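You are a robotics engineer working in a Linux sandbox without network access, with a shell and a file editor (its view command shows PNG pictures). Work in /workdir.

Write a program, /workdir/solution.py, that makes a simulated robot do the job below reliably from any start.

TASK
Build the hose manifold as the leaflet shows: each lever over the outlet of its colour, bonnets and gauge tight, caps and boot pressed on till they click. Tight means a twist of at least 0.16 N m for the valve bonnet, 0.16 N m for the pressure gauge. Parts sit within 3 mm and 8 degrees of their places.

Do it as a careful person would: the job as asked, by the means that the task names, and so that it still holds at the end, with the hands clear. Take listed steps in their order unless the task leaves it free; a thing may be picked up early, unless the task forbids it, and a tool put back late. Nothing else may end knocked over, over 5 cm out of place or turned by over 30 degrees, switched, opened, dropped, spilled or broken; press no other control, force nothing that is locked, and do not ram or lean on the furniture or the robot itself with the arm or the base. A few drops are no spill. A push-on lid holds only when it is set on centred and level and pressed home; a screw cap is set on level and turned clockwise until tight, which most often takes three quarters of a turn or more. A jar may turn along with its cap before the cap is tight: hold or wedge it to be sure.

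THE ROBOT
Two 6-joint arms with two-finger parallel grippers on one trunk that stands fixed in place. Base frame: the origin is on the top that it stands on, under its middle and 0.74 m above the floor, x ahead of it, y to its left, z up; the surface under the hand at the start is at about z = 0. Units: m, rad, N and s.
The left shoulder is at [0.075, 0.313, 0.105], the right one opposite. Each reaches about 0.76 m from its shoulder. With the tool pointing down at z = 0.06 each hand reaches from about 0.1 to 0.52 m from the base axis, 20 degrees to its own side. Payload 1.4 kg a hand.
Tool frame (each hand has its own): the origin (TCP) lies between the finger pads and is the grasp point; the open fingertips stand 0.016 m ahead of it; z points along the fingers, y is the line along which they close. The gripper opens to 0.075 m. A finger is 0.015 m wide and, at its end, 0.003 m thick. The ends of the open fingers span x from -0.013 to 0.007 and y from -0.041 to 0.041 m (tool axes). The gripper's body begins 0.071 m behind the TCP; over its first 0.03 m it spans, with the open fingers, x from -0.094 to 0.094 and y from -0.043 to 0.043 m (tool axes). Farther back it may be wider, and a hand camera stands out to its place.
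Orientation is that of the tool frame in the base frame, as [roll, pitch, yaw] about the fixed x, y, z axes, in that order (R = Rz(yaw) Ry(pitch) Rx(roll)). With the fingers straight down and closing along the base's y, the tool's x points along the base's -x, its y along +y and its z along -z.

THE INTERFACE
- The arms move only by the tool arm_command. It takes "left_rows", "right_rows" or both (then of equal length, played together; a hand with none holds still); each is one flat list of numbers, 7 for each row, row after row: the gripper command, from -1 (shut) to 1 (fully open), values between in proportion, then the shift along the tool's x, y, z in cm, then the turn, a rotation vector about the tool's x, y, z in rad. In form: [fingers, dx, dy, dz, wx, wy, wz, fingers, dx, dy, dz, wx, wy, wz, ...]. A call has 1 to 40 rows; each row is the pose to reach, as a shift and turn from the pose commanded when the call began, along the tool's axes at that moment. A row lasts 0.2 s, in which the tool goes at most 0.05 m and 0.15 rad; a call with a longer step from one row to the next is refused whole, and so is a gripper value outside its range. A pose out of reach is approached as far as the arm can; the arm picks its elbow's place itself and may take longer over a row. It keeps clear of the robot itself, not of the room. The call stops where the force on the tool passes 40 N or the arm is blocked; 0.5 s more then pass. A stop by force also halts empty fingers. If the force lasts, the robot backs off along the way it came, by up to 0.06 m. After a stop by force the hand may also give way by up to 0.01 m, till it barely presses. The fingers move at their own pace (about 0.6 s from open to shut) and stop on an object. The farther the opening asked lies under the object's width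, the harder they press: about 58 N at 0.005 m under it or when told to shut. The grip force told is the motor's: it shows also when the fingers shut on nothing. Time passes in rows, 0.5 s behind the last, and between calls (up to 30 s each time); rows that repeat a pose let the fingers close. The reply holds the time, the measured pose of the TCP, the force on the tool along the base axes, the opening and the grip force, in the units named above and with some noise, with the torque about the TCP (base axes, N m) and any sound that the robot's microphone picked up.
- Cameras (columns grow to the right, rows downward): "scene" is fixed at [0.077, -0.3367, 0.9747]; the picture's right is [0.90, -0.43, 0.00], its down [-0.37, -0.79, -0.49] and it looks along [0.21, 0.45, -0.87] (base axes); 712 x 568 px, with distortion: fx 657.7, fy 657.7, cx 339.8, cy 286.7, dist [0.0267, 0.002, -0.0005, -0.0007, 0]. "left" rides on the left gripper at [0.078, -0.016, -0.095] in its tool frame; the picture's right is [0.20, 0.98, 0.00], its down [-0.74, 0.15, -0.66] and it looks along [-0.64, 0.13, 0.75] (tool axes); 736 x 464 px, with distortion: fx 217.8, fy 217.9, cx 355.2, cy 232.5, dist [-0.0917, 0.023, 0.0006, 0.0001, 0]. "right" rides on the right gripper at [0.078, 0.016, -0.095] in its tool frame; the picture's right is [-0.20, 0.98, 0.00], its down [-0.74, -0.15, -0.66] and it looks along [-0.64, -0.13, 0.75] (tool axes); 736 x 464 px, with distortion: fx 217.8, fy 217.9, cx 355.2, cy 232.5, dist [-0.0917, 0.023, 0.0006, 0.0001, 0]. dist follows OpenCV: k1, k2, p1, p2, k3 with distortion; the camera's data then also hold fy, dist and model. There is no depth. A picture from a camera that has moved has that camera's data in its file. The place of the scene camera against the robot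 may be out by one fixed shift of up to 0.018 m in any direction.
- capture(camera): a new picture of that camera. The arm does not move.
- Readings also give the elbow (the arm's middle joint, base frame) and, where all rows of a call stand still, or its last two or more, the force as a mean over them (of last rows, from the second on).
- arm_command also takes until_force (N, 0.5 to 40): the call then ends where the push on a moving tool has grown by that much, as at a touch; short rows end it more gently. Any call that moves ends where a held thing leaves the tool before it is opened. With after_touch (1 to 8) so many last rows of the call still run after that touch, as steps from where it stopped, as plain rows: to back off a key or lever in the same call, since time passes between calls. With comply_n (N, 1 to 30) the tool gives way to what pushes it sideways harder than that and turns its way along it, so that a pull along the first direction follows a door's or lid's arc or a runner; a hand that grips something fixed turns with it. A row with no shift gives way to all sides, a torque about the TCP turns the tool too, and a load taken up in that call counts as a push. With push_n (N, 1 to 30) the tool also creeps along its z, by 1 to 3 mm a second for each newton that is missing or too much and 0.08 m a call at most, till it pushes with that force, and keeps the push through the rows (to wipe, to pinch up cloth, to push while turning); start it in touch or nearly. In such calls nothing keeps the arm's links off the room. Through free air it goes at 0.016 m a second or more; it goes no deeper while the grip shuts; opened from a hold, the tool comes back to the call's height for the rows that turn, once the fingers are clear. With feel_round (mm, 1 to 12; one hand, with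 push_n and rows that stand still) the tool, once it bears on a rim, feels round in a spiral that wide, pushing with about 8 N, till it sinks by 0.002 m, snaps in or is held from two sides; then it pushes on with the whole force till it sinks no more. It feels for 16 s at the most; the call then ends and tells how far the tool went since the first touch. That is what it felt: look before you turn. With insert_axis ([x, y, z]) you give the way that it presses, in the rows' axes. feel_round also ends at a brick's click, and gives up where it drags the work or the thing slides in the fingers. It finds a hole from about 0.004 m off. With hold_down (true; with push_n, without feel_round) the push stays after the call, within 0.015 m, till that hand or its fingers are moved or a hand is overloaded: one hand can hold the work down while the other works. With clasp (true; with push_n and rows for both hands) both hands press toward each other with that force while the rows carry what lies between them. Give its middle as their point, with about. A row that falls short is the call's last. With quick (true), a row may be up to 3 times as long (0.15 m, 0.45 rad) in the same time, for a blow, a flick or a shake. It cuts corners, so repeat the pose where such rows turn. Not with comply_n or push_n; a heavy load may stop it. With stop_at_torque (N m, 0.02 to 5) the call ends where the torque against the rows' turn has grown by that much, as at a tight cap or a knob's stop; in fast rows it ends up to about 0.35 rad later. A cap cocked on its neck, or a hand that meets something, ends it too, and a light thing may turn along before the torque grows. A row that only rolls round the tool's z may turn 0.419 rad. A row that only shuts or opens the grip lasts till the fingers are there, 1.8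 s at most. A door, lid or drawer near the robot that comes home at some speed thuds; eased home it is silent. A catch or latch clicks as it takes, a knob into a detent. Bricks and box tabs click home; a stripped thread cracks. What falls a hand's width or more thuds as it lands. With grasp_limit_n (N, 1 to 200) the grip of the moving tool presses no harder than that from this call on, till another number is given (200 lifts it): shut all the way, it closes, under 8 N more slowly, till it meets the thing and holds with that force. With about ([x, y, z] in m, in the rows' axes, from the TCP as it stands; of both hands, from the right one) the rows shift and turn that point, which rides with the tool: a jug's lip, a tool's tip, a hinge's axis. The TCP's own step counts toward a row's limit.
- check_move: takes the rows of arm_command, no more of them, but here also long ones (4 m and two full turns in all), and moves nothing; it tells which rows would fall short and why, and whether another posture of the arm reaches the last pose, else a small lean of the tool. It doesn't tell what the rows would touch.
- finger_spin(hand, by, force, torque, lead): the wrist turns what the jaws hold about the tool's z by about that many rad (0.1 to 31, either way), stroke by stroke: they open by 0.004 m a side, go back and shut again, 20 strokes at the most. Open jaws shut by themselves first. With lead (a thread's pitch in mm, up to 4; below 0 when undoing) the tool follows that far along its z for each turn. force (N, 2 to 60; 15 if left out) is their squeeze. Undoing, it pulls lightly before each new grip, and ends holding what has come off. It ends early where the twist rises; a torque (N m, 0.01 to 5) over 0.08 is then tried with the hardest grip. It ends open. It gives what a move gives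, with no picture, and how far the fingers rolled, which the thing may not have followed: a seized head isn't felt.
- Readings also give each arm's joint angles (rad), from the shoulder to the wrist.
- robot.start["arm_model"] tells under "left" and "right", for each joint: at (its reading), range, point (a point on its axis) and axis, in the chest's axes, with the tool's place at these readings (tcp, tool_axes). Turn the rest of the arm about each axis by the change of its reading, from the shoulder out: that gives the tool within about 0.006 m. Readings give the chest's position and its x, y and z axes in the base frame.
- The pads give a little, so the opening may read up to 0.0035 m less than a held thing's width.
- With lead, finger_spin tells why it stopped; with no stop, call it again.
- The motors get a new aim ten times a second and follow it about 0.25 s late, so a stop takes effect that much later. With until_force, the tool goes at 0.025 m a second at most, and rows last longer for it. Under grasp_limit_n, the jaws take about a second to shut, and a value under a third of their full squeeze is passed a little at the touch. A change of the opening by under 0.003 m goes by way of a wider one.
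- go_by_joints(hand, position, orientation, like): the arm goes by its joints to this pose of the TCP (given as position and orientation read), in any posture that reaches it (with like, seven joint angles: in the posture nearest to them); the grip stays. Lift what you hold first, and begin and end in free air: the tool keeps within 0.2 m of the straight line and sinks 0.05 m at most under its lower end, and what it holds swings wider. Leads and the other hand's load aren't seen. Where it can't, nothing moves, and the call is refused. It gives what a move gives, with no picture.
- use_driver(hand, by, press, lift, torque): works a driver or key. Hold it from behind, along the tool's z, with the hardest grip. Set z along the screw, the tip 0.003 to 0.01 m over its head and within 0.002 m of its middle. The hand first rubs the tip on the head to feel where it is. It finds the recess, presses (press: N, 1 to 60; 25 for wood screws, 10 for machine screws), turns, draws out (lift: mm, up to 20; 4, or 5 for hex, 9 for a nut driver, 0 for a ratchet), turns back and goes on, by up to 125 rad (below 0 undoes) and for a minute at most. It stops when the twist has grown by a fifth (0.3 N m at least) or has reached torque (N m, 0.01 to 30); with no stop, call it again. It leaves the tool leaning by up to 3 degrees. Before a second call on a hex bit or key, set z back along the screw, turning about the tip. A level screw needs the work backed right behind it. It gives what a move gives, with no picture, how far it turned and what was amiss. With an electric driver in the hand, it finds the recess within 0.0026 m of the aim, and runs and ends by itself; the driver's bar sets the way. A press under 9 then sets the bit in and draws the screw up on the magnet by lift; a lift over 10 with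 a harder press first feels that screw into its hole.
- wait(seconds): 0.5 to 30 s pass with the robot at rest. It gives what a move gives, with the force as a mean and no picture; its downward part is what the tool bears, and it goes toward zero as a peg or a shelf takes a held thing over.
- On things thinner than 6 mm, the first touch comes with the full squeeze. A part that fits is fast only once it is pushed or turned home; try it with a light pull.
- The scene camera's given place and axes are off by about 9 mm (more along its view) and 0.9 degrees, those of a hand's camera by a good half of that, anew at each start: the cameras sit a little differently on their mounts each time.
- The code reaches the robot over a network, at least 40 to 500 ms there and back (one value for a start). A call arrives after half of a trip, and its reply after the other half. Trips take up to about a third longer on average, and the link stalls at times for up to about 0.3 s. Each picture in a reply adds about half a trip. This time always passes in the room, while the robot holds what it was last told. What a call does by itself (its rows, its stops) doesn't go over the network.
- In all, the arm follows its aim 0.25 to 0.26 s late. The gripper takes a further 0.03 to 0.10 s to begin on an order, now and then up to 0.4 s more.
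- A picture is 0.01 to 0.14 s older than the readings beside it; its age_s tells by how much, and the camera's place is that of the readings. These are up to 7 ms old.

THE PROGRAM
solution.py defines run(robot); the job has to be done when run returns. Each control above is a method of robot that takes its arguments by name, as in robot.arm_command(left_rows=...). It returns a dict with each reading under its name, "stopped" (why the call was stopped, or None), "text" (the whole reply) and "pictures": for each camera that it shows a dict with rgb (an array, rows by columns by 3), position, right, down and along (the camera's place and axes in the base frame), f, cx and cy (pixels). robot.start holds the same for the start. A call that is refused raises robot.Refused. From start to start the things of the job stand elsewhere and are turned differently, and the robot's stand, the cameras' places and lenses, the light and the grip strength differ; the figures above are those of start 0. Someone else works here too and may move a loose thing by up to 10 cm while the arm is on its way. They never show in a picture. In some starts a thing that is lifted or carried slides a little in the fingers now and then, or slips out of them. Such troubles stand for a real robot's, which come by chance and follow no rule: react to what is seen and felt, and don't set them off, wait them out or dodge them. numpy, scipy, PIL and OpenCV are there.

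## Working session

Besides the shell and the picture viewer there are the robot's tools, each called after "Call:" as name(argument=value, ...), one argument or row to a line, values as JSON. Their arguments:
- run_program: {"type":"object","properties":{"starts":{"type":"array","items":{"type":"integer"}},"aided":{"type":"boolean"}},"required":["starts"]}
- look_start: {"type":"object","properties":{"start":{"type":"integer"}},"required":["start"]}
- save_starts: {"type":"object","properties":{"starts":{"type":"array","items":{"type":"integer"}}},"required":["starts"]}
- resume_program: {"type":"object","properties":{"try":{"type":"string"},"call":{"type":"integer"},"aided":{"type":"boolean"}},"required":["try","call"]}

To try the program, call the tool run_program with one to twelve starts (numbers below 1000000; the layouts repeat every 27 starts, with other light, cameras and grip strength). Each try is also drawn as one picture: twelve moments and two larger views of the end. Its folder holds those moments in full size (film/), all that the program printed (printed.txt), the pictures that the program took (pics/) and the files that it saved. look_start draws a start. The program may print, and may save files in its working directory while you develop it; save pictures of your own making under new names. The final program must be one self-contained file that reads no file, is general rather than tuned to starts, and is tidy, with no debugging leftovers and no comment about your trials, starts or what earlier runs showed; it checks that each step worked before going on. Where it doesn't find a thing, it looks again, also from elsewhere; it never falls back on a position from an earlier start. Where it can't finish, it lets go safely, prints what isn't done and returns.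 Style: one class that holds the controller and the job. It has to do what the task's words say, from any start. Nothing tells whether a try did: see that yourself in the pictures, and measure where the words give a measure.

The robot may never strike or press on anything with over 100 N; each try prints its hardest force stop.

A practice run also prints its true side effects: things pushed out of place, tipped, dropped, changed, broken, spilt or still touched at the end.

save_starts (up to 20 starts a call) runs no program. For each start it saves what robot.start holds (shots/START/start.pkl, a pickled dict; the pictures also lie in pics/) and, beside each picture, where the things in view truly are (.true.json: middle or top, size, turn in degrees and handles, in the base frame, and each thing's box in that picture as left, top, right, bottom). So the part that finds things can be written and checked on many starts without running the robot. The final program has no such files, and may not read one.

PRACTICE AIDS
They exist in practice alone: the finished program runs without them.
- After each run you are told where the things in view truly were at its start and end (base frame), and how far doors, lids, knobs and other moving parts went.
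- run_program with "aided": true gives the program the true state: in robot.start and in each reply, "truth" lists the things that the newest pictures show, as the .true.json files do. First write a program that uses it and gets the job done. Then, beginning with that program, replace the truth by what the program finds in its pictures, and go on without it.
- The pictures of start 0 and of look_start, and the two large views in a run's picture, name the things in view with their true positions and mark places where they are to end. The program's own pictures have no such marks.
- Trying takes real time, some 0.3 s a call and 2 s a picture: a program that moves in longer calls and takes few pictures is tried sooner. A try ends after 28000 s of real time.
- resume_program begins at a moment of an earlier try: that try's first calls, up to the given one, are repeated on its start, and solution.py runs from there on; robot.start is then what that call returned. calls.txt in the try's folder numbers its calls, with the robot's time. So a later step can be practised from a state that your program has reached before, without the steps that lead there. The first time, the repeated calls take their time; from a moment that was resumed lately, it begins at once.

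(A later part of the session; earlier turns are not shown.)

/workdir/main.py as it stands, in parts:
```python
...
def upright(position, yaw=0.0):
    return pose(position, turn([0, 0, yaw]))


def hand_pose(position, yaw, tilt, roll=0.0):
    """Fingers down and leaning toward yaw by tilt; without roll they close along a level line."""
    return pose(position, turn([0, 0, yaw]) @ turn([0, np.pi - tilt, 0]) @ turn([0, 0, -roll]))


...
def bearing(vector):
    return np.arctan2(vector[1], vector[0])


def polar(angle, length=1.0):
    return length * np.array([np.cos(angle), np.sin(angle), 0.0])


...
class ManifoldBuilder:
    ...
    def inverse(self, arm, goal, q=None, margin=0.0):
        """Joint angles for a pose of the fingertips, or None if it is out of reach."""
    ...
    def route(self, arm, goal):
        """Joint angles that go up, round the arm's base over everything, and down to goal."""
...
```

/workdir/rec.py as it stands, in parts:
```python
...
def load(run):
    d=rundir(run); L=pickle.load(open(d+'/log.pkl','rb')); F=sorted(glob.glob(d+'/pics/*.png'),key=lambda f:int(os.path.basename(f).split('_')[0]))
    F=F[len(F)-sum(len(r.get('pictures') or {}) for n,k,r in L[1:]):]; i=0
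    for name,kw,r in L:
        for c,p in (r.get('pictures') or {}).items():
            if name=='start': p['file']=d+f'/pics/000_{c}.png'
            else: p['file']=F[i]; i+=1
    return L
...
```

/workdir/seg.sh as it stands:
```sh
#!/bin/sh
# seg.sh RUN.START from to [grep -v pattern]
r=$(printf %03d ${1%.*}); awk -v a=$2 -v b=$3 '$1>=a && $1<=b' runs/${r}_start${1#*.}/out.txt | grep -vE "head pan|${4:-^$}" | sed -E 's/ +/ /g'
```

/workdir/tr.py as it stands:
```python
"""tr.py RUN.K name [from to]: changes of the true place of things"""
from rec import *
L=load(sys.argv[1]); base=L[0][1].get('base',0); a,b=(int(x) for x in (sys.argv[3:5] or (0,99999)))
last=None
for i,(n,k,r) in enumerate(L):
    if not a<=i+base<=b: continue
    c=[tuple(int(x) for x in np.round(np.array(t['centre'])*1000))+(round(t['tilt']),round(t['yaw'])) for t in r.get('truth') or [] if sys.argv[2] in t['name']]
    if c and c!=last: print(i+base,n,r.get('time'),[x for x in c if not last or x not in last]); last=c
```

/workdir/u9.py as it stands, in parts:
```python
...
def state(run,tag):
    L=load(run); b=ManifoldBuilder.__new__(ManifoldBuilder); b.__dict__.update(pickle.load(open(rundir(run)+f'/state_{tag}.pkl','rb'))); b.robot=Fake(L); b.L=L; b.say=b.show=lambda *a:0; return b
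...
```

```bash
cd /workdir; for d in runs/03[3-8]_start*; do awk -v d=${d#runs/} '/pick gauge/{g=1} /=====/{g=0} g&&/pick gauge|look1|look2|not seen|gone|width|TROUBLE/{s=s" | "$0} END{if(s)print d, substr(s,1,420)}' $d/out.txt 2>/dev/null | sed -E 's/ +/ /g; s/skew 0 //g; s/pick gauge //g'; done | cut -c1-330
```

```text
035_start28 | 1091 left [143.3 237.6 37.3] yaw 30 tilt 13 room 27 direct | 1093 look1 [2.0 0.5 0.0] 0.73 | 1095 look2 failed | 1097 look1 [1.3 -0.6 0.0] 0.72 | 1099 look2 [0.5 1.0 0.0] 0.56 depth z 1.9 | 1103 width 0.0433 [3.0 -1.5 23.3] | 1205 TROUBLE the gauge would not go on | 1219 left [197.8 614.7 37.3] yaw 0 tilt 25 room 2
035_start32 | 185 right [415.9 -75.5 21.7] yaw -50 tilt 4 room 15 relay | 188 not seen | 227 right [414.0 -74.4 21.7] yaw -52 tilt 4 room 16 relay | 230 not seen
035_start33 | 1107 left [120.1 121.8 37.3] yaw 15 tilt 25 room 25 direct | 1109 look1 [1.3 -0.3 0.0] 0.87 | 1111 look2 [0.9 -0.2 0.0] 0.58 depth z 1.3 | 1114 width 0.0425 [8.3 -0.5 20.8] | 1218 TROUBLE the gauge would not go on | 1231 left [139.5 618.6 37.3] yaw 0 tilt 25 room 66 direct | 1233 look1 [-1.8 0.2 0.0] 0.69 | 1235 lo
035_start34 | 1222 left [198.2 419.7 29.8] yaw 92 tilt -23 room 3 direct | 1224 look1 [-1.5 -2.7 0.0] 0.77 | 1226 look2 [-0.1 1.1 0.0] 0.76 depth z 3.4 | 1231 width 0.0426 [10.8 0.6 17.1] | 1349 TROUBLE the gauge would not go on | 1363 left [139.6 -38.7 37.3] yaw 0 tilt 25 room 26 direct | 1365 look1 [-0.3 1.4 0.0] 0.65 | 1367 l
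035_start37 | 1206 left [170.1 371.9 37.3] yaw 30 tilt 25 room 27 direct | 1208 look1 [-0.0 2.1 0.0] 0.88 | 1210 look2 failed | 1212 look1 [-0.1 1.8 0.0] 0.79 | 1214 look2 failed | 1214 look2 [-0.0 -0.1 0.0] 0.79 depth z 1.5 | 1219 width 0.0434 [8.9 -1.3 22.3] | 1297 TROUBLE the gauge would not go on | 1311 left [98.0 637.1 37.3
035_start40 | 953 left [293.4 329.8 37.3] yaw 30 tilt 25 room 12 direct | 955 look1 [-0.3 -0.4 0.0] 0.69 | 957 look2 failed | 959 look1 [-0.2 0.6 0.0] 0.66 | 961 look2 failed | 961 look2 [-0.0 -0.0 0.0] 0.66 depth z 1.8 | 964 width 0.0428 [8.9 -0.7 21.2] | 965 TROUBLE the gauge slipped out of the fingers | 987 left [291.7 350.2 
035_start47 | 1063 left [332.3 -64.1 37.3] yaw 0 tilt 25 room 38 direct | 1065 look1 [-0.7 -1.3 0.0] 0.79 | 1067 look2 [-0.5 0.1 0.0] 0.74 depth z 1.2 | 1071 width 0.0428 [9.5 0.1 22.0] | 1165 TROUBLE the gauge would not go on | 1179 left [99.3 617.9 37.3] yaw 45 tilt 25 room 15 direct | 1181 look1 [-0.3 -0.5 0.0] 0.76 | 1183 lo
035_start48 | 1051 left [91.6 30.0 37.3] yaw -60 tilt 25 room 12 direct | 1054 look1 [-0.4 -1.8 0.0] 0.78 | 1056 look2 [-0.2 0.3 0.0] 0.64 depth z 0.3 | 1059 width 0.043 [10.1 1.0 20.7] | 1135 TROUBLE the gauge would not go on | 1150 left [138.2 616.7 37.3] yaw 0 tilt 25 room 66 direct | 1152 look1 [-1.1 -6.5 0.0] 0.65 | 1154 lo
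035_start49 | 1160 left [472.2 425.4 37.3] yaw -15 tilt 25 room 13 direct | 1162 look1 [0.4 -1.2 -0.0] 0.83 | 1164 look2 [-0.3 -0.9 -0.0] 0.50 depth z -0.2 | 1167 width 0.0428 [9.1 0.2 20.5] | 1255 TROUBLE the gauge would not go on | 1269 left [397.4 437.9 37.3] yaw 0 tilt 25 room 12 direct | 1271 look1 [-1.2 0.2 0.0] 0.78 | 127
035_start50 | 1045 left [139.3 95.3 37.3] yaw 0 tilt 25 room 32 direct | 1047 look1 [0.3 -0.4 0.0] 0.89 | 1049 look2 [0.0 0.0 0.0] 0.76 depth z -0.1 | 1053 width 0.0429 [7.9 0.3 21.8] | 1150 TROUBLE the gauge would not go on | 1165 left [259.1 600.7 37.3] yaw 0 tilt 25 room 11 direct | 1167 look1 [-1.5 -2.0 0.0] 0.79 | 1169 look
036_start55 | 238 left [145.8 237.8 37.3] yaw 30 tilt 13 room 31 direct | 241 look1 [1.9 0.4 -0.0] 0.76 | 243 look2 [0.1 0.7 0.0] 0.55 depth z 1.5 | 247 width 0.0436 [2.9 -1.5 22.8]
036_start59 | 208 right [413.1 -74.5 21.7] yaw -53 tilt 4 room 15 relay | 212 not seen | 214 look1 [-0.2 -0.5 -0.0] 0.56 | 217 look2 [1.6 -1.0 0.0] 0.56 depth z 24.8 | 222 width 0.043 [23.0 -1.0 -7.0] | 233 left [288.3 -88.6 29.8] yaw 90 tilt -23 room 19 direct | 236 look1 [-4.4 0.2 0.0] 0.75 | 238 look2 [0.7 0.4 0.0] 0.70 depth
036_start60 | 291 left [121.4 121.8 37.3] yaw 15 tilt 25 room 26 direct | 294 look1 [1.8 -0.8 0.0] 0.71 | 297 look2 [0.7 0.2 0.0] 0.49 depth z 1.8 | 300 width 0.0425 [8.0 -0.5 21.4]
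036_start61 | 268 left [198.9 421.1 29.8] yaw 90 tilt -23 room 23 direct | 271 look1 [0.4 -2.0 0.0] 0.68 | 273 look2 [-0.6 1.6 0.0] 0.73 depth z 4.1 | 277 width 0.0426 [9.7 -0.1 18.5]
036_start64 | 211 left [169.4 372.1 37.3] yaw 30 tilt 22 room 28 direct | 214 look1 [-0.7 2.9 0.0] 0.74 | 216 look2 failed | 218 look1 [0.1 2.3 0.0] 0.74 | 220 look2 failed | 220 look2 [-0.0 -0.1 0.0] 0.74 depth z 2.4 | 223 width 0.0432 [7.5 -0.9 22.3]
036_start74 | 203 left [331.9 -65.9 37.3] yaw 0 tilt 25 room 38 direct | 206 look1 [1.6 0.2 0.0] 0.87 | 209 look2 [-0.4 0.8 0.0] 0.86 depth z 2.3 | 212 width 0.0429 [8.4 -0.2 21.0]
036_start75 | 276 left [91.5 30.1 37.3] yaw -60 tilt 25 room 12 direct | 279 look1 [-1.9 -1.3 0.0] 0.71 | 282 look2 [-0.1 0.1 0.0] 0.58 depth z 1.2 | 285 width 0.0433 [8.6 1.0 20.1]
036_start76 | 255 left [472.9 425.2 37.3] yaw -15 tilt 25 room 12 direct | 258 look1 [0.9 -2.0 0.0] 0.78 | 261 look2 [-0.7 -0.1 0.0] 0.53 depth z -0.1 | 265 width 0.0428 [9.4 0.5 21.0]
036_start77 | 232 left [139.2 95.1 37.3] yaw 0 tilt 25 room 31 direct | 235 look1 [0.9 -1.9 0.0] 0.64 | 238 look2 [0.7 -1.0 0.0] 0.56 depth z 2.3 | 241 width 0.0429 [7.8 0.1 21.4]
038_start102 | 507 left [91.7 30.3 37.3] yaw -75 tilt 25 room 18 direct | 511 look1 [-2.1 -2.8 -0.0] 0.83 | 514 look2 [-0.3 -0.2 0.0] 0.70 depth z 1.8 | 516 width 0.0426 [11.5 0.8 21.0]
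038_start105 | 560 left [165.5 342.4 37.3] yaw 30 tilt 16 room 3 direct | 564 look1 [-0.1 1.2 0.0] 0.77 | 566 look2 [0.0 -0.3 0.0] 0.50 depth z -0.7 | 570 width 0.0429 [5.9 -1.1 23.0]
038_start86 | 485 right [414.2 -74.1 21.7] yaw -52 tilt 4 room 15 relay | 490 not seen | 492 look1 [-0.6 -0.3 0.0] 0.64 | 495 look2 [0.4 -0.3 0.0] 0.58 depth z 20.0 | 498 width 0.0429 [22.5 -0.9 -7.4] | 509 left [286.7 -84.2 29.8] yaw 89 tilt -23 room 21 direct | 512 look1 [-8.2 -4.5 0.0] 0.65 | 514 look2 [-0.1 0.3 0.0] 0.66 dep
038_start87 | 794 left [121.0 123.0 37.3] yaw 15 tilt 25 room 9 direct | 798 look1 [1.1 -0.7 0.0] 0.73 | 801 look2 failed | 803 not seen | 805 not seen | 807 not seen | 809 not seen | 809 gone | 845 left [54.1 115.9 37.3] yaw -30 tilt 25 room 9 direct | 847 not seen | 849 look1 [7.9 10.9 0.0] 0.42 | 872 left [62.0 126.8 37.3] ya
038_start89 | 645 left [384.2 609.7 37.3] yaw 0 tilt 25 room 66 direct | 649 look1 [0.3 -0.0 0.0] 0.75 | 652 look2 [-0.5 -3.1 0.0] 0.47 depth z -1.8 | 657 width 0.0428 [10.6 0.3 19.8]
038_start91 | 604 left [167.3 371.2 37.3] yaw 30 tilt 22 room 9 direct | 608 look1 [-0.6 1.5 0.0] 0.68 | 610 look2 failed | 612 look1 [-0.5 1.0 0.0] 0.75 | 614 look2 failed | 614 look2 [-0.0 -0.0 0.0] 0.75 depth z 0.8 | 617 width 0.0433 [7.6 -1.2 21.8]
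038_start93 | 567 left [211.9 194.8 37.3] yaw 15 tilt 25 room 9 direct | 571 look1 [1.2 1.3 0.0] 0.66 | 574 look2 [0.6 0.1 0.0] 0.49 depth z 0.8 | 577 width 0.0427 [9.2 -0.6 20.7]
038_start94 | 799 left [294.5 329.4 37.3] yaw -45 tilt 25 room 6 direct | 803 look1 [0.7 -0.6 0.0] 0.75 | 806 look2 [0.5 0.6 0.0] 0.71 depth z 0.4 | 810 width 0.0432 [11.6 1.0 20.0]
038_start98 | 594 left [228.5 347.2 37.3] yaw 30 tilt 25 room 9 direct | 598 look1 [-0.1 0.1 0.0] 0.66 | 601 look2 failed | 603 look1 [0.3 0.6 0.0] 0.68 | 606 look2 failed | 606 look2 [0.1 0.1 0.0] 0.68 depth z 0.6 | 609 width 0.043 [9.8 -0.9 20.6]
```

```bash
cd /workdir; nproc; free -g | head -2; cat u9.py off.py ed.py | head -70; ./seg.sh 38.88 60 260 "steer|touch " | cut -c1-170 | tail -40
```

```text
2
               total        used        free      shared  buff/cache   available
Mem:               3           0           3           0           0           3
from off import *
def state(run,tag):
    L=load(run); b=ManifoldBuilder.__new__(ManifoldBuilder); b.__dict__.update(pickle.load(open(rundir(run)+f'/state_{tag}.pkl','rb'))); b.robot=Fake(L); b.L=L; b.say=b.show=lambda *a:0; return b
if __name__=='__main__':
  ims=[]
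  for run,tag,i,P in (('35.50','survey',65,(.5125,.7738)),('35.33','plug_green',114,(.619,.641)),('35.47','plug_blue',88,(.61,.55)),('35.48','plug_blue',92,(.176,.448)),('35.49','plug_blue',94,(.346,.654)),('35.34','survey',68,(.1595,.3315))):
    b=state(run,tag); v=view(b,i); t=min(b.things,key=lambda t:norm(t.middle[:2]-P)); S=SHAPES[t.kind][:2]; items=[(S,t.frame)]
    for search in (6,20):
        f,e=fit(v,S,t.frame,[0.01,0.01,0.004,0.012,0.012,0],search,pivot=middle_of(t.kind)); print(run,search,'%.2f'%e,(1000*(f-t.frame)[:3,3]).round(1),np.round(colour_match(v,S,f),2))
    px=project(v,t.middle); roi=(px[0]-60,px[1]-60,120,120); ims.append(draw(v,items+[(S,f,'',())],2,roi))
    ims.append(draw(Record(image=PAL[v.colours].astype(np.float32),open=v.open),[],2,roi,mask=True))
  mont(ims,cols=6)
from main import *
from rec import *
class Fake:
    def __init__(s,L): s.L=L; s.start=L[0][2]; s.i=0
    def capture(s,camera): r=s.L[s.i][2]; pixels(r['pictures'][camera]); return r
def builder(run):
    L=load(run); b=ManifoldBuilder(Fake(L)); b.L=L; b.say=b.show=lambda *a:0; return b
def view(b,i):
    name,kw,r=b.L[i]; a=b.left if kw['camera']=='left' else b.right
    m=next(x[2] for x in b.L[i::-1] if 'left_width' in x[2]); a.aim=np.array(m[a.name+'_joint angles'])[JOINTS]; b.note(a,m)
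    b.robot.i=i; v=b.look(a); v.i=i; v.truth=r.get('truth'); return v
def caps(b): return [i for i,x in enumerate(b.L) if x[0]=='capture']
def draw(v,items,sc=1,roi=None,mask=False):
    im=v.image.copy()
    if mask: im[~v.open]=im[~v.open]*0.5+[0,60,60]
    if roi is not None:
        x,y,w,h=[int(k) for k in roi]; x=int(np.clip(x,0,736-w));y=int(np.clip(y,0,464-h)); im=im[y:y+h,x:x+w]
    else: x=y=0
    im=cv2.resize(im,None,fx=sc,fy=sc,interpolation=cv2.INTER_CUBIC).clip(0,255).astype(np.uint8)
    for it in items:
        px=outline(v,it[0],it[1],it[3] if len(it)>3 else ())[1]
        for p in px: cv2.circle(im,tuple(int(k) for k in np.round(((p-[x,y]+.5)*sc-.5)*16)),8,(255,0,255) if len(it)<4 else (0,255,255),-1,cv2.LINE_AA,4)
        if len(it)>2 and it[2] and len(px): cv2.putText(im,it[2],tuple(int(k) for k in ((px.max(0)-[x,y])*sc)),0,0.4,(0,0,255),1)
    return im
PAL=np.array([(128,128,128),(255,0,0),(220,170,0),(0,200,0),(0,0,255),(0,0,0),(255,255,255)],np.uint8)
def resumed(run,state):
    L=load(run); b=ManifoldBuilder.__new__(ManifoldBuilder); b.__dict__.update(pickle.load(open(rundir(state[0])+f'/state_{state[1]}.pkl','rb')))
    b.robot=Fake(L); b.L=L; b.say=b.show=lambda *a:0; return b
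def ed(name,*pairs):
    import glob
    p=glob.glob(f'/workdir/src/{name}_*.py')[0]; s=open(p).read()
    for a,b in zip(pairs[::2],pairs[1::2]):
        assert s.count(a)==1,(s.count(a),a)
        s=s.replace(a,b)
    open(p,'w').write(s)
def cut(name,first,last,new):
    """replace from the start of first up to (not including) last"""
    import glob
    p=glob.glob(f'/workdir/src/{name}_*.py')[0]; s=open(p).read()
    assert s.count(first)==1,(s.count(first),first)
    i=s.index(first); j=len(s) if last is None else s.index(last,i+1)
    open(p,'w').write(s[:i]+new+s[j:])
204 check 31 left hand would fall short: row 15, 17, 18, 19, 20, 21, 23, 25, 26, 27, 28, 29, 31 (row 15
205 check 31 left hand would fall short: row 13, 14, 15, 16, 17, 18, 19, 20, 21, 22, 23, 24, 25, 26, 27
206 check 31 left hand would fall short: row 15, 17, 19, 20, 21, 23, 25, 26, 27, 28, 29, 31 (row 15: th
207 check 31 left hand would fall short: row 13, 14, 15, 16, 17, 18, 19, 20, 21, 22, 23, 24, 25, 26, 27
208 check 31 left hand would fall short: row 14, 15, 16, 17, 18, 19, 20, 21, 22, 23, 24, 25, 26, 27, 28
209 check 31 left hand would fall short: row 13, 14, 15, 16, 17, 18, 19, 20, 21, 22, 23, 24, 25, 26, 27
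210 check 31 left hand would fall short: row 15, 17, 19, 20, 21, 23, 25, 26, 27, 28, 29, 31 (row 15: th
211 check 31 left hand would fall short: row 14, 15, 16, 17, 18, 19, 20, 21, 22, 23, 24, 25, 26, 27, 28
212 check 31 left hand would fall short: row 15, 16, 17, 18, 19, 20, 21, 22, 23, 24, 25, 26, 27, 28, 29
213 check 31 left hand would fall short: row 14, 15, 16, 17, 18, 19, 20, 21, 22, 23, 24, 25, 26, 27, 28
214 check 31 left hand would fall short: row 27 (row 27: the arm would meet the robot's body; short by 
215 check 31 left hand would fall short: row 15, 16, 17, 18, 19, 20, 21, 23, 25, 26, 27, 28, 29, 31 (ro
216 check 31 left hand would fall short: row 15, 17, 19, 20, 21, 22, 23, 25, 27, 28, 29, 30, 31 (row 15
217 check 31 left hand would fall short: row 28, 29 (row 28: the arm would meet the robot's body; short
218 check 31 left hand would fall short: row 14, 15, 16, 17, 18, 19, 20, 21, 22, 23, 24, 25, 26, 27, 28
219 check 31 every row is in reach
220 check 31 left hand would fall short: row 21, 27, 28, 29, 31 (row 21: the arm would meet the robot's
221 check 31 left hand would fall short: row 15, 19, 20, 21, 26, 27, 28, 29 (row 15: the arm would meet
222 check 31 left hand would fall short: row 15, 17, 18, 19, 21, 23, 25, 26, 27, 28, 29 (row 15: the ar
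223 check 31 left hand would fall short: row 15, 17, 19, 20, 21, 23, 25, 27, 28, 29, 30, 31 (row 15: th
224 check 31 every row is in reach
225 check 32 left hand would fall short: row 16, 20, 22, 24, 27, 28, 29, 30 (row 16: the arm would meet
226 check 32 left hand would fall short: row 15, 16, 18, 19, 20, 21, 22, 24, 27, 28, 29, 30, 32 (row 15
227 check 31 left hand would fall short: row 15, 16, 17, 18, 19, 20, 21, 22, 23, 25, 26, 27, 28, 29, 30
228 check 31 every row is in reach
229 check 31 left hand would fall short: row 27, 28, 29 (row 27: the arm would meet the robot's body; s
230 check 31 left hand would fall short: row 21, 27, 28, 29 (row 21: the arm would meet the robot's bod
231 check 31 left hand would fall short: row 15, 17, 19, 21, 23, 25, 26, 27, 28, 29 (row 15: the arm wo
232 check 31 left hand would fall short: row 15, 17, 19, 20, 21, 23, 25, 27, 28, 29, 31 (row 15: the ar
233 check 31 every row is in reach
233 pick plug left [159.7 331.7 23.8] yaw 15 tilt -5 skew 0 room 9 relay
235 look1 [1.3 2.0 0.0] 0.44
237 look2 [-0.7 0.4 -0.0] 0.73 depth z 0.9
240 width 0.0129 [-14.6 -1.2 60.5]
242 held 0.89 [-14.0 -0.8 60.2] axis [26.1 10.9]
242 put down plug [160.0 600.0 0.0] 0 [0.0 0.0 1000.0]
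242 TROUBLE a place is out of reach
243 put down plug [160.0 600.0 0.0] 0 [0.0 0.0 1000.0]
243 TROUBLE freeing row 7 steps farther than a row can; nothing moved
244 CRASH Traceback (most recent call last):
```

```bash
cd /workdir; export OMP_NUM_THREADS=1 OPENBLAS_NUM_THREADS=1; cat > w1.py <<'E'
from u9 import *
b=state('38.88','plug_blue' if os.path.exists('runs/038_start88/state_plug_blue.pkl') else 'survey')
a=b.left; print(np.degrees(a.limits).round(0)); 
L=b.L; r=L[241][2]; a.q=np.array(r['left_joint angles'])[JOINTS]; print(np.degrees(a.q).round(0), b.tip(a)[:3,3]-a.base)
def ik(r,z,t,off=0):
    q=b.inverse(a,hand_pose(a.base+polar(0.3,r)+UP*z,0.3+rad(off),rad(t)))
    return q is not None
for z in (0.02,0.06,0.1,0.14,0.18,0.21,0.24):
    print(z,*['%.2f:%s'%(r,(lambda T:(min(T),max(T)) if T else None)([t for t in range(-60,80,4) if ik(r,z,t)])) for r in (0.08,0.1,0.12,0.15,0.2,0.25,0.3,0.4,0.5)])
E
python3 w1.py; python3 - <<'E'
from rec import *
L=load('38.102'); 
import collections
T=collections.Counter(); N=collections.Counter()
for n,k,r in L: N[n]+=1
print(N)
E
grep END runs/038_*/out.txt
```

```text
[[-148.  -88.    2.  -88.    2. -118.]
 [ 173.  118.  175.   88.  178.  118.]]
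[-22. -15. 126.  85.  91.  11.] [0.0983 0.033  0.0928]
0.02 0.08:(-60, 32) 0.10:(-60, 36) 0.12:(-60, 40) 0.15:(-52, 48) 0.20:(-40, 56) 0.25:(-32, 56) 0.30:(-24, 64) 0.40:(-8, 76) 0.50:(12, 76)
0.06 0.08:(-52, 40) 0.10:(-48, 44) 0.12:(-44, 44) 0.15:(-36, 52) 0.20:(-32, 60) 0.25:(-24, 68) 0.30:(-16, 72) 0.40:(-4, 76) 0.50:(12, 76)
0.1 0.08:(-16, 44) 0.10:(-20, 48) 0.12:(-20, 52) 0.15:(-20, 56) 0.20:(-20, 68) 0.25:(-16, 76) 0.30:(-8, 76) 0.40:(4, 76) 0.50:(16, 76)
0.14 0.08:(16, 52) 0.10:(8, 56) 0.12:(0, 56) 0.15:(-4, 64) 0.20:(-4, 72) 0.25:(-4, 76) 0.30:(0, 76) 0.40:(8, 76) 0.50:(24, 76)
0.18 0.08:(32, 60) 0.10:(24, 64) 0.12:(20, 64) 0.15:(12, 68) 0.20:(8, 76) 0.25:(8, 76) 0.30:(8, 76) 0.40:(16, 76) 0.50:(28, 76)
0.21 0.08:(40, 64) 0.10:(36, 68) 0.12:(28, 72) 0.15:(20, 72) 0.20:(16, 76) 0.25:(12, 76) 0.30:(16, 76) 0.40:(20, 76) 0.50:(32, 76)
0.24 0.08:(48, 72) 0.10:(40, 72) 0.12:(36, 76) 0.15:(32, 76) 0.20:(24, 76) 0.25:(20, 76) 0.30:(20, 76) 0.40:(24, 76) 0.50:(40, 76)
Counter({'arm_command': 871, 'capture': 195, 'check_move': 46, 'go_by_joints': 6, 'start': 1})
runs/038_start102/out.txt:1118 END [] t=2034 real=2253
runs/038_start105/out.txt:1200 END [] t=1978 real=2283
runs/038_start86/out.txt:1140 END ['green'] t=2128 real=2285
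runs/038_start87/out.txt:1757 END ['port'] t=2930 real=2918
runs/038_start89/out.txt:1240 END [] t=2102 real=2388
runs/038_start91/out.txt:1254 END [] t=2202 real=2446
runs/038_start93/out.txt:1249 END [] t=2324 real=2511
runs/038_start94/out.txt:1420 END [] t=2289 real=2547
runs/038_start98/out.txt:1282 END [] t=2016 real=2369
```

```bash
cd /workdir; export OMP_NUM_THREADS=1 OPENBLAS_NUM_THREADS=1; cat > w1.py <<'E'
from u9 import *
import glob
print([os.path.basename(f) for f in glob.glob('runs/038_start88/state*')])
b=state('38.88','plug_blue' if os.path.exists('runs/038_start88/state_plug_blue.pkl') else 'survey')
a=b.left
L=b.L; r=L[241][2]; a.q=np.array(r['left_joint angles'])[JOINTS]; print(np.degrees(a.q).round(0), b.tip(a)[:3,3]-a.base, np.degrees(a.errors[:6]))
ih=inv(b.tip(a))@upright(b.tip(a)[:3,3]-UP*0.062,bearing(-b.tip(a)[:3,0])+np.pi)
a.held=Record(kind='plug',frame=ih)
goal=upright((0.16,0.6,0.03),bearing(a.base-[0.16,0.6,0]))@inv(ih)
jp=b.joint_path
def dbg(arm,poses):
    for k in range(1,len(poses)+1):
        try: p=jp(arm,poses[:k]); t=b.tip(arm,p[-1]); print(k,(poses[k-1][:3,3]-arm.base).round(3),'%.0f'%np.degrees(np.arccos(-t[2,2])),np.degrees(p[-1]).round(0))
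        except Trouble: print(k,'fail',(poses[k-1][:3,3]-arm.base).round(3)); break
b.joint_path=dbg; b.route(a,goal)
E
python3 w1.py
```

```text
['state_plug_green.pkl', 'state_plug_blue.pkl', 'state_survey.pkl']
[-22. -15. 126.  85.  91.  11.] [0.0983 0.033  0.0928] [-0.1297  0.7979 -0.2792 -2.0847 -1.9441 -0.0292]
1 [0.098 0.033 0.121] 3 [-23. -27. 124.  87.  90.  10.]
2 [0.098 0.033 0.15 ] 15 [-25. -41. 122.  87.  88.   7.]
3 [0.098 0.033 0.178] 28 [-30. -51. 119.  87.  84.   3.]
4 fail [0.098 0.033 0.207]
```

```bash
cd /workdir; export OMP_NUM_THREADS=1 OPENBLAS_NUM_THREADS=1; grep -n "===== collar" runs/038_start86/out.txt; ./seg.sh 38.86 640 790 "check |CHECK|station|peck|held|pull|lowered" | cut -c1-150 | grep -A60 "pick collar left \[57" | head -75
```

```text
387:639 ===== collar blue t=1250 real=1532
430:717 ===== collar yellow t=1340 real=1661
473:776 ===== collar green t=1444 real=1743
```

```bash
cd /workdir; export OMP_NUM_THREADS=1 OPENBLAS_NUM_THREADS=1; ./seg.sh 38.86 776 900 "check |CHECK|station|peck|held|pull|lowered" | cut -c1-150 | head -75; python3 tr.py 38.86 collar 776 900
```

```text
776 TRUTH collar [0.4, 0.207, 0.088] -65 0 [0.084, 0.093]
776 == checkpoint collar_yellow
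776 ===== collar green t=1444 real=1743
776 pick collar right [579.9 74.9 4.5] yaw 15 tilt 43 skew 0 room 8 relay
779 look1 [3.0 7.3 0.0] 0.86
782 look2 [-0.1 -0.8 -0.0] 0.59 depth z 4.0
787 steer 5 [-0.8 0.3 0.2]
788 touch 0.01226 0.007693 [577.8 76.2 9.2]
789 touch 0.01226 0.0003656 [577.8 76.1 8.8]
790 TOUCH right 11.7 r 0.63 [-10.9 -7.9 -5.1]
797 steer 7 [-1.0 -0.6 -1.7]
798 touch 0.01211 0.01159 [569.5 70.3 9.5]
799 touch 0.01211 0.0005586 [569.5 70.2 8.9]
800 TOUCH right 8.0 r 0.63 [1.0 1.2 -2.1]
801 width 0 [8.1 0.0 4.2]
802 TROUBLE the fingers did not get hold of the collar
807 TRUTH collar [0.4, 0.207, 0.088] -65 0 [0.084, 0.093]
809 TRUTH collar [0.4, 0.207, 0.088] -65 0 [0.084, 0.093]
811 TRUTH collar [0.4, 0.207, 0.088] -65 0 [0.084, 0.093]
811 pick collar right [579.3 75.1 4.5] yaw 15 tilt 43 skew 0 room 8 relay
814 look1 [-6.2 5.3 0.0] 0.92
817 look2 [-11.9 -11.4 -0.0] 0.76 depth z -3.6
824 steer 7 [-1.0 0.3 1.5]
825 touch 0.01229 0.007489 [574.9 81.4 0.7]
826 touch 0.01229 0.0003488 [574.8 81.6 0.4]
827 TOUCH right 3.0 r 0.63 [-9.7 -7.2 -4.3]
832 steer 5 [0.2 0.6 1.6]
833 touch 0.01214 0.008907 [569.0 76.7 1.2]
834 touch 0.01214 0.0004819 [569.1 76.6 0.7]
835 TOUCH right -3.9 r 0.64 [4.3 5.1 0.7]
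836 width 0 [2.4 0.0 5.0]
837 TROUBLE the fingers did not get hold of the collar
842 TRUTH collar [0.4, 0.207, 0.088] -65 0 [0.084, 0.093]
844 TRUTH collar [0.4, 0.207, 0.088] -65 0 [0.084, 0.093]
846 TRUTH collar [0.4, 0.207, 0.088] -65 0 [0.084, 0.093]
846 pick collar right [574.9 74.8 4.5] yaw 15 tilt 40 skew 0 room 6 relay
849 look1 [-2.7 11.0 0.0] 0.93
852 look2 [-9.3 -8.3 -0.0] 0.75 depth z -5.0
859 steer 7 [-0.3 0.3 -4.3]
860 touch 0.0125 0.01177 [577.1 91.1 0.6]
861 touch 0.0125 0.0003864 [576.9 91.1 0.2]
862 TOUCH right 5.1 r 0.64 [-12.3 -9.7 -6.8]
869 steer 7 [-4.5 -2.7 -12.4]
870 touch 0.01238 0.02256 [572.8 86.2 1.1]
871 touch 0.01238 0.0008731 [572.5 86.2 0.2]
872 TOUCH right 1.2 r 0.64 [-2.3 0.0 -3.9]
873 width 0 [11.2 0.0 3.6]
874 TROUBLE the fingers did not get hold of the collar
879 TRUTH collar [0.4, 0.207, 0.088] -65 0 [0.084, 0.093]
881 TRUTH collar [0.4, 0.207, 0.088] -65 0 [0.084, 0.093]
883 TRUTH collar [0.4, 0.207, 0.088] -65 0 [0.084, 0.093]
883 pick collar left [571.4 77.9 4.5] yaw 60 tilt 37 skew 0 room 4 relay
885 gone
885 search collar
776 capture None [(400, 112, 88, 0, 30), (400, 207, 88, 0, -65), (571, 76, 5, 0, 35)]
801 arm_command 1485.7 [(572, 83, 5, 0, 40)]
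836 arm_command 1553.1 [(574, 92, 5, 0, 50)]
873 arm_command 1622.5 [(594, 115, 5, 0, 36)]
```

```bash
cd /workdir; for d in runs/03[6-8]_start*; do awk -v d=${d#runs/} '/pick /{if(s)print d,s; s=""; for(i=1;i<=NF;i++) if($i=="tilt") t=$(i+1); g=(t>=28); if(g)s=$0; next} /drag /{if(s)print d,s; s=$0; g=1; next} g&&/look2|TOUCH|width|TROUBLE|dragged|on top/{s=s" |"substr($0,index($0,$2))} /held|=====/{g=0} END{if(s)print d,s}' $d/out.txt 2>/dev/null | sed -E 's/ +/ /g; s/skew [-0-9]+ //g; s/pick //; s/room [0-9]+ (relay|direct)//; s/TOUCH (left|right)/T/g; s/depth z/d/; s/_start/./'; done | grep -v "^038.87 1[01]" | cut -c1-260
```

```text
036.55 63 plug left [647.7 552.8 23.8] yaw 0 tilt 46  |look2 [0.9 0.5 -0.0] 0.71 d 3.6 |width 0.0133 [44.2 -0.5 44.8]
036.55 358 collar right [589.9 -92.5 4.4] yaw 0 tilt 28  |look2 [-0.4 0.2 -0.0] 0.62 d 2.1 |T 4.5 r 0.56 [-4.8 -0.8 0.2] |T 4.2 r 0.56 [0.7 0.1 0.3] |width 0.0248 [1.1 0.0 3.8]
036.59 84 ring left [547.3 606.1 13.8] yaw 0 tilt 31  |look2 [0.8 4.0 -0.0] 0.50 d 1.9 |T 2.7 r 0.57 [-2.8 -1.0 0.0] |T 2.7 r 0.57 [-0.7 1.4 0.1] |width 0.0307 [2.1 0.0 4.0]
036.59 342 collar right [579.7 74.8 4.4] yaw 15 tilt 40  |look2 [1.3 -0.0 0.0] 0.66 d 2.5 |T 6.1 r 0.63 [-14.7 -7.0 0.1] |T 5.5 r 0.63 [0.3 2.0 0.4] |width 0 [1.8 0.0 5.4] |TROUBLE the fingers did not get hold of the collar
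036.59 378 collar right [578.8 75.4 4.4] yaw 15 tilt 40  |look2 [-5.3 -5.0 0.0] 0.72 d -4.2 |T -1.9 r 0.64 [-5.6 -1.0 -0.1] |T -0.4 r 0.63 [-6.8 2.6 -0.0] |width 0 [5.8 0.0 3.6] |TROUBLE the fingers did not get hold of the collar
036.60 63 plug left [675.4 580.2 23.8] yaw 0 tilt 55  |look2 [5.0 2.6 -0.0] 0.64 d 4.3 |width 0.0132 [47.1 -0.0 36.8]
036.60 134 drag ring left [624.6 644.4 13.8] [-76.8 -46.9 -0.0] 40 90 |on top [2.6 1.3 21.0] |dragged to [-81.9 -44.1 -8.7] [6.3, 5.0, 7.4]
036.60 144 drag ring left [625.1 644.4 13.8] [-76.9 -46.8 -0.0] 40 90
036.60 148 ring left [552.1 600.8 13.8] yaw 0 tilt 28  |look2 [-2.1 -0.3 0.0] 0.54 d 1.5 |T 4.4 r 0.57 [-4.4 -5.0 0.2] |T 4.4 r 0.57 [-0.5 -1.1 0.4] |width 0.0302 [2.5 0.0 3.0]
036.60 507 green lever left [138.0 17.7 7.5] yaw -36 tilt 28  |look2 [0.7 1.2 0.0] 0.42 d -1.4 |T 0.7 r 0.34 [1.1 0.5 0.2] |width 0.0221 [2.5 0.0 3.2]
036.61 88 drag ring left [569.5 755.3 13.8] [-67.1 -60.0 -0.0] 44 90 |on top [6.4 3.7 20.8] |dragged to [-71.3 -57.0 -7.7] [6.0, 5.9, 7.2]
036.61 101 ring left [500.0 698.2 13.8] yaw 15 tilt 31 
036.61 103 ring left [511.6 706.0 13.8] yaw 0 tilt 31  |look2 [1.6 -0.3 -0.0] 0.52 d 1.7 |T 4.7 r 0.60 [-3.9 -5.2 0.2] |T 5.0 r 0.60 [0.9 0.3 0.3] |width 0.0298 [1.3 0.0 4.2]
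036.61 152 drag bonnet left [716.4 661.9 10.7] [-78.8 -43.5 -0.0] 64 90 |on top [2.4 2.4 23.6] |dragged to [-78.7 -43.0 -0.0] [0.8, -0.6, 0.9]
036.61 165 bonnet left [635.9 612.1 10.7] yaw -15 tilt 43 
036.61 168 bonnet left [646.3 621.8 10.7] yaw 0 tilt 46  |look2 [-7.4 -4.8 -0.0] 0.65 d -1.7 |width 0.0508 [6.5 -0.0 6.2]
036.61 388 collar right [652.3 -23.2 4.4] yaw 0 tilt 43  |look2 [0.6 1.2 0.0] 0.59 d 1.0 |T 2.4 r 0.65 [-5.9 -0.8 -0.0] |T 2.6 r 0.65 [-0.8 -1.5 0.1] |width 0 [5.1 0.0 3.5] |TROUBLE the fingers did not get hold of the collar
036.64 63 plug left [521.7 587.8 23.8] yaw 0 tilt 28  |look2 [0.4 0.5 -0.0] 0.73 d 1.4 |width 0.0133 [27.9 -0.3 55.8]
036.64 88 ring left [484.7 665.9 13.8] yaw 0 tilt 28  |look2 [2.9 1.3 -0.0] 0.49 d 2.5 |T 3.3 r 0.56 [-2.0 -2.2 0.1] |width 0.0306 [4.5 0.0 2.3]
036.64 332 collar left [530.0 -45.6 4.4] yaw 0 tilt 31  |look2 [-0.9 0.3 -0.0] 0.71 d -0.4 |T 1.8 r 0.58 [-3.8 1.8 0.1] |T 1.7 r 0.58 [-0.4 -0.7 0.3] |width 0.0252 [2.0 0.0 3.9]
036.74 82 ring left [608.7 549.8 13.8] yaw 0 tilt 31  |look2 [0.1 -1.4 -0.0] 0.50 d 0.2 |T 2.5 r 0.60 [-2.6 -3.0 0.1] |T 2.7 r 0.60 [0.4 -0.8 0.3] |width 0.03 [2.1 0.0 3.9]
036.74 317 collar left [11.5 71.8 4.4] yaw 0 tilt 31  |look2 [-0.5 -0.8 -0.0] 0.56 d 2.0 |T 2.8 r 0.23 [-0.5 0.6 0.4] |width 0.0252 [2.4 0.0 3.5]
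036.76 126 drag bonnet left [664.5 656.6 10.7] [-77.5 -45.7 -0.0] 52 90 |on top [1.7 1.9 22.7] |dragged to [-75.9 -43.0 -0.8] [0.6, 1.2, 1.2]
036.76 138 bonnet left [587.7 612.6 10.7] yaw -15 tilt 40  |look2 [-3.3 -3.9 0.0] 0.78 d 0.3 |width 0.0508 [5.5 0.3 7.0]
036.77 63 plug left [511.4 773.8 23.8] yaw 0 tilt 49  |look2 [2.3 1.9 -0.0] 0.70 d 3.0 |width 0.0133 [46.4 0.4 42.1]
036.77 399 drag yellow lever right [689.0 20.0 7.5] [-80.2 -40.8 -0.0] 52 90 |on top [6.6 -0.2 23.4] |dragged to [-77.7 -41.7 -3.2] [1.7, 0.8, -0.1]
036.77 410 yellow lever right [611.3 -17.0 7.5] yaw -11 tilt 40  |look2 [-1.5 -4.7 -0.0] 0.42 d -1.4 |T 3.8 r 0.60 [-17.4 -3.3 -0.0] |T 3.7 r 0.60 [-1.0 1.0 0.4] |width 0.0193 [47.9 -0.4 -28.9]
038.105 732 collar left [463.9 -109.1 4.5] yaw 0 tilt 31  |look2 [-2.8 0.2 0.0] 0.76 d 0.5 |T 0.8 r 0.58 [-1.5 -1.1 0.2] |width 0.0255 [6.0 0.0 1.8]
038.105 792 collar left [522.1 17.0 4.5] yaw 45 tilt 28  |look2 [-5.6 0.7 0.0] 0.68 d 1.3 |T 0.4 r 0.54 [1.0 0.4 0.7] |width 0.0252 [4.0 0.0 2.0]
038.86 201 ring left [548.4 605.6 13.7] yaw 0 tilt 31  |look2 [0.6 0.1 0.0] 0.50 d 2.5 |T 3.6 r 0.57 [-1.1 -2.3 -0.4] |width 0.0308 [7.9 0.0 1.3]
038.86 776 collar right [579.9 74.9 4.5] yaw 15 tilt 43  |look2 [-0.1 -0.8 -0.0] 0.59 d 4.0 |T 11.7 r 0.63 [-10.9 -7.9 -5.1] |T 8.0 r 0.63 [1.0 1.2 -2.1] |width 0 [8.1 0.0 4.2] |TROUBLE the fingers did not get hold of the collar
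038.86 811 collar right [579.3 75.1 4.5] yaw 15 tilt 43  |look2 [-11.9 -11.4 -0.0] 0.76 d -3.6 |T 3.0 r 0.63 [-9.7 -7.2 -4.3] |T -3.9 r 0.64 [4.3 5.1 0.7] |width 0 [2.4 0.0 5.0] |TROUBLE the fingers did not get hold of the collar
038.86 846 collar right [574.9 74.8 4.5] yaw 15 tilt 40  |look2 [-9.3 -8.3 -0.0] 0.75 d -5.0 |T 5.1 r 0.64 [-12.3 -9.7 -6.8] |T 1.2 r 0.64 [-2.3 0.0 -3.9] |width 0 [11.2 0.0 3.6] |TROUBLE the fingers did not get hold of the collar
038.86 883 collar left [571.4 77.9 4.5] yaw 60 tilt 37 
038.87 161 plug left [670.2 577.7 23.8] yaw 0 tilt 55  |look2 [2.8 2.1 -0.0] 0.66 d 2.5 |width 0.0134 [52.6 0.7 35.0]
038.87 304 drag ring left [619.5 641.2 13.7] [-76.8 -46.9 -0.0] 40 90 |on top [2.1 1.6 12.9] |dragged to [-80.5 -41.9 -5.3] [6.8, 4.3, 7.2]
038.87 315 ring left [541.2 599.2 13.7] yaw 0 tilt 28  |look2 [-0.2 -2.5 0.0] 0.51 d 2.2 |T 1.1 r 0.57 [1.2 1.2 0.8] |width 0.0307 [3.4 0.0 2.1]
038.87 354 bonnet left [432.8 597.9 10.7] yaw 0 tilt 34  |look2 [-1.1 -0.2 0.0] 0.73 d -0.4 |width 0.0509 [7.2 0.0 7.2]
038.87 372 bonnet left [141.1 622.9 10.7] yaw 0 tilt 34  |look2 [-1.8 -0.1 0.0] 0.81 d 1.3 |width 0.0506 [7.4 -0.1 7.5]
038.87 391 bonnet left [139.0 621.9 10.7] yaw 0 tilt 34  |look2 [-1.1 -0.8 0.0] 0.80 d 0.8 |width 0.0506 [8.0 -0.0 7.7]
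038.87 411 bonnet left [139.2 620.7 10.7] yaw 0 tilt 34  |look2 [-2.0 0.2 0.0] 0.83 d 0.7 |width 0.0506 [6.5 -0.0 7.5]
038.87 1692 cap left [548.0 16.4 5.1] yaw 15 tilt 31 
038.87 1723 cap left [362.3 -205.3 5.1] yaw 0 tilt 31  |look2 [-2.0 2.2 0.0] 0.77 d -1.8 |T 0.0 r 0.59 [-1.8 1.5 -0.7] |width 0.0179 [8.2 0.0 1.4]
038.89 440 bonnet left [508.1 705.9 10.7] yaw 0 tilt 31  |look2 [2.0 -1.2 0.0] 0.81 d 0.6 |width 0.051 [7.1 0.1 7.8]
038.91 118 plug left [519.6 587.7 23.8] yaw 0 tilt 28  |look2 [0.3 1.7 0.0] 0.80 d 2.3 |width 0.0132 [29.8 0.4 53.0]
038.91 224 ring left [482.1 663.7 13.7] yaw 0 tilt 28  |look2 [0.7 -1.6 0.0] 0.66 d 2.0 |T 2.1 r 0.56 [-1.1 -0.4 0.1] |width 0.0308 [6.2 0.0 1.5]
038.91 803 collar left [528.3 -46.3 4.5] yaw 0 tilt 31  |look2 [-0.9 -0.1 0.0] 0.82 d 1.2 |T 0.1 r 0.58 [1.2 -0.5 0.7] |width 0.0255 [4.5 0.0 2.0]
038.93 133 plug left [538.6 673.5 23.8] yaw 0 tilt 37  |look2 [1.5 -0.4 0.0] 0.71 d 1.9 |width 0.0134 [38.5 -0.4 50.1]
038.93 739 collar left [496.7 -94.3 4.5] yaw 0 tilt 31  |look2 [-4.0 0.7 -0.0] 0.69 d -0.4 |T 0.1 r 0.59 [0.9 0.5 -0.0] |width 0.025 [5.6 0.0 2.2]
038.94 1075 collar left [475.7 40.7 4.5] yaw 75 tilt 31  |look2 [-0.7 -1.4 0.0] 0.73 d 1.2 |T 2.8 r 0.49 [-2.6 2.3 -0.7] |T 1.1 r 0.49 [0.4 4.6 0.0] |width 0.025 [3.0 0.0 3.6]
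038.94 1265 green lever left [224.1 -203.9 7.5] yaw 0 tilt 31  |look2 [0.0 -0.3 0.0] 0.60 d -3.0 |T 0.3 r 0.60 [0.5 1.0 -0.6] |width 0.0219 [6.8 0.0 2.0]
038.94 1329 cap left [419.0 -137.7 5.1] yaw 0 tilt 28  |look2 [-3.2 0.1 0.0] 0.89 d -2.9 |T -0.5 r 0.57 [-2.4 1.2 -0.7] |width 0.0179 [7.8 0.0 1.6]
038.94 1358 cap right [635.7 -225.4 5.1] yaw 0 tilt 31  |look2 [-1.2 0.5 0.0] 0.72 d -2.8 |T 0.9 r 0.59 [-4.3 -0.3 -1.7] |T 0.7 r 0.59 [-0.9 0.3 -1.5] |width 0.0179 [7.4 0.0 2.8]
038.98 118 plug left [577.0 531.4 23.8] yaw 0 tilt 31  |look2 [2.3 1.6 0.0] 0.71 d 2.5 |width 0.0132 [31.6 -0.0 52.0]
038.98 1198 cap left [359.9 -175.3 5.1] yaw 0 tilt 28  |look2 [-0.9 1.6 0.0] 0.68 d -2.4 |T 0.1 r 0.57 [-0.7 1.2 -0.9] |width 0.0178 [7.0 0.0 2.2]
```

```bash
cd /workdir; cat u1.py; ls shots | tr '\n' ' '; cat lay.py | head -40
```

```text
"""offline dry plan of the whole job"""
from t7 import *
def dry(k):
    b=loaded(k); b.room_by_robot=lambda a,h: 1; b.tried=[]; out=[]; t0=time.time(); tmax=0
    for kind,st in b.steps():
        t=time.time()
        try:
            if 'lever' in kind:
                st.heading=b.lever_heading(kind,st); d=np.degrees(wrap(st.heading-bearing(-b.body[:3,0])))
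                if abs(d)>1: out.append('%s:h%.0f'%(kind[:4],d))
            for n in range(4):
                wanted = 1 if st is b.port or "lever" in kind else sum(kind not in v.done for v in b.valves)
                things = sorted((t for t in b.things if t.kind == kind), key=lambda t: -t.support)[:wanted]
                g=b.plan(things,st)
                if g is None: out.append('%s:NONE(%d/%d)'%(kind[:4],len(things),wanted)); break
                b.things=without(b.things,g.thing); hand,inh=b.grasp_poses(g,g.thing.frame)
                note=''
                if g.room<0.005: note+='r%.1f'%(g.room*1000)
                if g.heading is not None:
                    if note: out.append('%s:%s'%(kind[:4],note))
                    break
                out.append('%s:%s%s%s'%(kind[:4],g.arm.name[0].upper(),'%.0f'%np.degrees(g.tilt) if g.tilt>rad(31) or g.tilt<0 else '',note))
                g.arm.held=Record(kind=kind,frame=inh,width=0)
                try: f=b.free_place(g.arm)
                finally: g.arm.held=None
                b.enter_thing(kind,f,10)
            else: out.append(kind+':LOOP')
        except (Trouble,DeadEnd) as e: out.append('!!%s'%e)
        st.solids=st.solids+placed(shape_of(kind),upright(UP*PARTS[kind].home,np.pi)); st.done.append(kind); tmax=max(tmax,time.time()-t)
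    print(k,'%.0fs/%.0f'%(time.time()-t0,tmax),' '.join(out),flush=True)
if __name__=='__main__':
    for k in map(int,sys.argv[1:]): dry(k)
0 1 10 11 12 13 14 15 16 17 18 19 2 20 21 22 23 24 25 26 27 28 29 3 30 4 5 6 7 8 9 import json,glob,numpy as np,cv2
def things(k):
    T={}
    for f in glob.glob(f'/workdir/shots/{k}/pics/*.true.json')+glob.glob(f'/workdir/runs/012_start{k}/pics/*.true.json'):
        for t in json.load(open(f))['things']: T[(t['name'],round(t['centre'][0],2),round(t['centre'][1],2))]=t
    return list(T.values())
if __name__=='__main__':
    ims=[]
    for k in range(27):
        im=np.full((200,300,3),255,np.uint8); P=lambda x,y:(int(190-y*220),int(190-x*230))
        for b in (0.3,-0.3):
            cv2.circle(im,P(0.06,b),4,(0,0,0),-1); cv2.circle(im,P(0.06,b),int(.55*225),(200,200,200),1)
        for t in things(k):
            x,y,z=t['centre']; n=t['name']; c={'valve plug':(0,140,255),'gland ring':(200,200,0),'valve bonnet':(0,200,200),'spacer collar':(0,0,0),'stem cap':(0,0,255),'valve lever':(0,160,0)}.get(n,(255,0,255))
            if n in('valve lever','manifold body'):
                a=np.radians(t['yaw']); u=np.array([np.cos(a),np.sin(a)])*t['size'][0]/2; v=np.array([-np.sin(a),np.cos(a)])*t['size'][1]/2
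                cv2.polylines(im,[np.array([P(*(np.array([x,y])+i*u+j*v)) for i,j in((1,1),(1,-1),(-1,-1),(-1,1))])],True,c)
                if n=='manifold body': cv2.line(im,P(x,y),P(*(np.array([x,y])-v)),c)
            else: cv2.circle(im,P(x,y),max(2,int(t['size'][0]*112)),c,-1)
        cv2.putText(im,str(k),(3,14),0,0.5,(0,0,0)); cv2.rectangle(im,(0,0),(299,199),(0,0,0)); ims.append(im)
    ims+=[ims[0]*0]*3
    cv2.imwrite('v/a.png',np.vstack([np.hstack(ims[i:i+5]) for i in range(0,30,5)]))
    print({t['name'] for k in range(27) for t in things(k)})
    print([(k,[ (t['centre'][:2],t['yaw']) for t in things(k) if t['name']=='manifold body'][:1]) for k in range(27)])
```

```bash
cd /workdir; ./seg.sh 38.93 800 900 "check |steer|touch " | cut -c1-130 | head -62; python3 tr.py 38.93 collar 800 900 | cut -c1-150 | head -20
```

```text
806 peck collar 90 2 (1, 0) [-1.9 -0.6 -3.0] lag [30.5]
814 peck collar 90 3 (-1, 0) [-2.0 -0.4 -3.1] lag [33.1]
823 peck collar 90 4 (2, 0) [-1.7 -0.0 -3.0] lag [32.5]
825 held 0.28 [5.2 0.2 1.5] axis [129.1 4.5]
825 station 0.54 [0.3 -0.8 0.0]
829 peck collar 90 5 (-2, 0) [-2.3 0.7 -2.9] lag [34.2]
838 peck collar 90 6 (0.5, 0.8) [-2.4 0.7 -2.7] lag [36.1]
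847 peck collar 90 7 (0.5, -0.8) [-2.5 -0.1 -2.7] lag [36.1]
856 peck collar 90 8 (-1, 0.8) [-2.2 1.2 -2.5] lag [28.3]
865 peck collar 90 9 (-1, -0.8) [-2.5 0.4 -2.2] lag [33.4]
874 peck collar 90 10 (3, 0) [-2.4 0.7 -2.2] lag [31.6]
881 peck collar 90 11 (-3, 0) [-2.6 0.7 -1.9] lag [38.9]
881 TROUBLE the collar would not go on
882 put down collar [140.0 -20.0 0.0] 0 [0.0 0.0 1000.0]
884 held 0.58 [5.2 0.2 1.6] axis [10.5 -20.7]
893 station 0.73 [0.8 0.0 0.0]
893 CHECK collar 0.18 [-0.0 -0.0 8.5] heading 0.0 0.18 0.18 0.12 0.09 -0.09
893 TRUTH collar [0.349, 0.187, 0.088] -80 0 [0.084, 0.093]
895 station 0.70 [-0.5 0.5 0.0]
895 CHECK collar 0.21 [0.0 -0.0 7.7] heading 0.0 0.16 0.21 0.11 0.16 0.12
895 TRUTH collar [0.349, 0.187, 0.088] -80 0 [0.084, 0.093]
897 station 0.76 [0.4 -1.2 0.0]
897 CHECK collar 0.15 [0.1 0.0 8.4] heading 0.0 0.13 0.15 0.14 0.07 0.01
897 TRUTH collar [0.349, 0.187, 0.088] -80 0 [0.084, 0.093]
897 pick collar left [139.0 -16.2 4.5] yaw 0 tilt 10 skew 0 room 34 direct
899 look1 [0.8 -5.1 0.0] 0.68
800 arm_command 1551.7 [(358, 377, 88, 0, -4), (355, 282, 95, 8, -138), (349, 187, 88, 0, -80)]
802 arm_command 1554.2 [(355, 282, 95, 7, -138)]
806 arm_command 1559.5 [(355, 282, 90, 9, -138)]
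807 arm_command 1560.8 [(355, 282, 98, 8, -138)]
808 arm_command 1562.0 [(355, 282, 96, 8, -138)]
814 arm_command 1569.9 [(355, 282, 90, 10, -138)]
815 arm_command 1571.1 [(355, 282, 97, 8, -138)]
816 arm_command 1572.4 [(355, 283, 95, 9, -138)]
823 arm_command 1581.9 [(355, 282, 90, 10, -138)]
824 arm_command 1583.2 [(355, 282, 98, 8, -138)]
826 arm_command 1585.2 [(355, 282, 96, 9, -138)]
829 arm_command 1589.3 [(355, 282, 90, 10, -138)]
830 arm_command 1590.7 [(355, 282, 98, 9, -138)]
831 arm_command 1591.9 [(355, 283, 96, 9, -138)]
838 arm_command 1601.0 [(355, 283, 90, 11, -138)]
839 arm_command 1602.4 [(355, 282, 97, 9, -138)]
840 arm_command 1603.7 [(355, 282, 94, 10, -138)]
847 arm_command 1612.9 [(355, 282, 90, 11, -138)]
848 arm_command 1614.2 [(355, 282, 98, 10, -138)]
849 arm_command 1615.5 [(355, 283, 97, 10, -138)]
```

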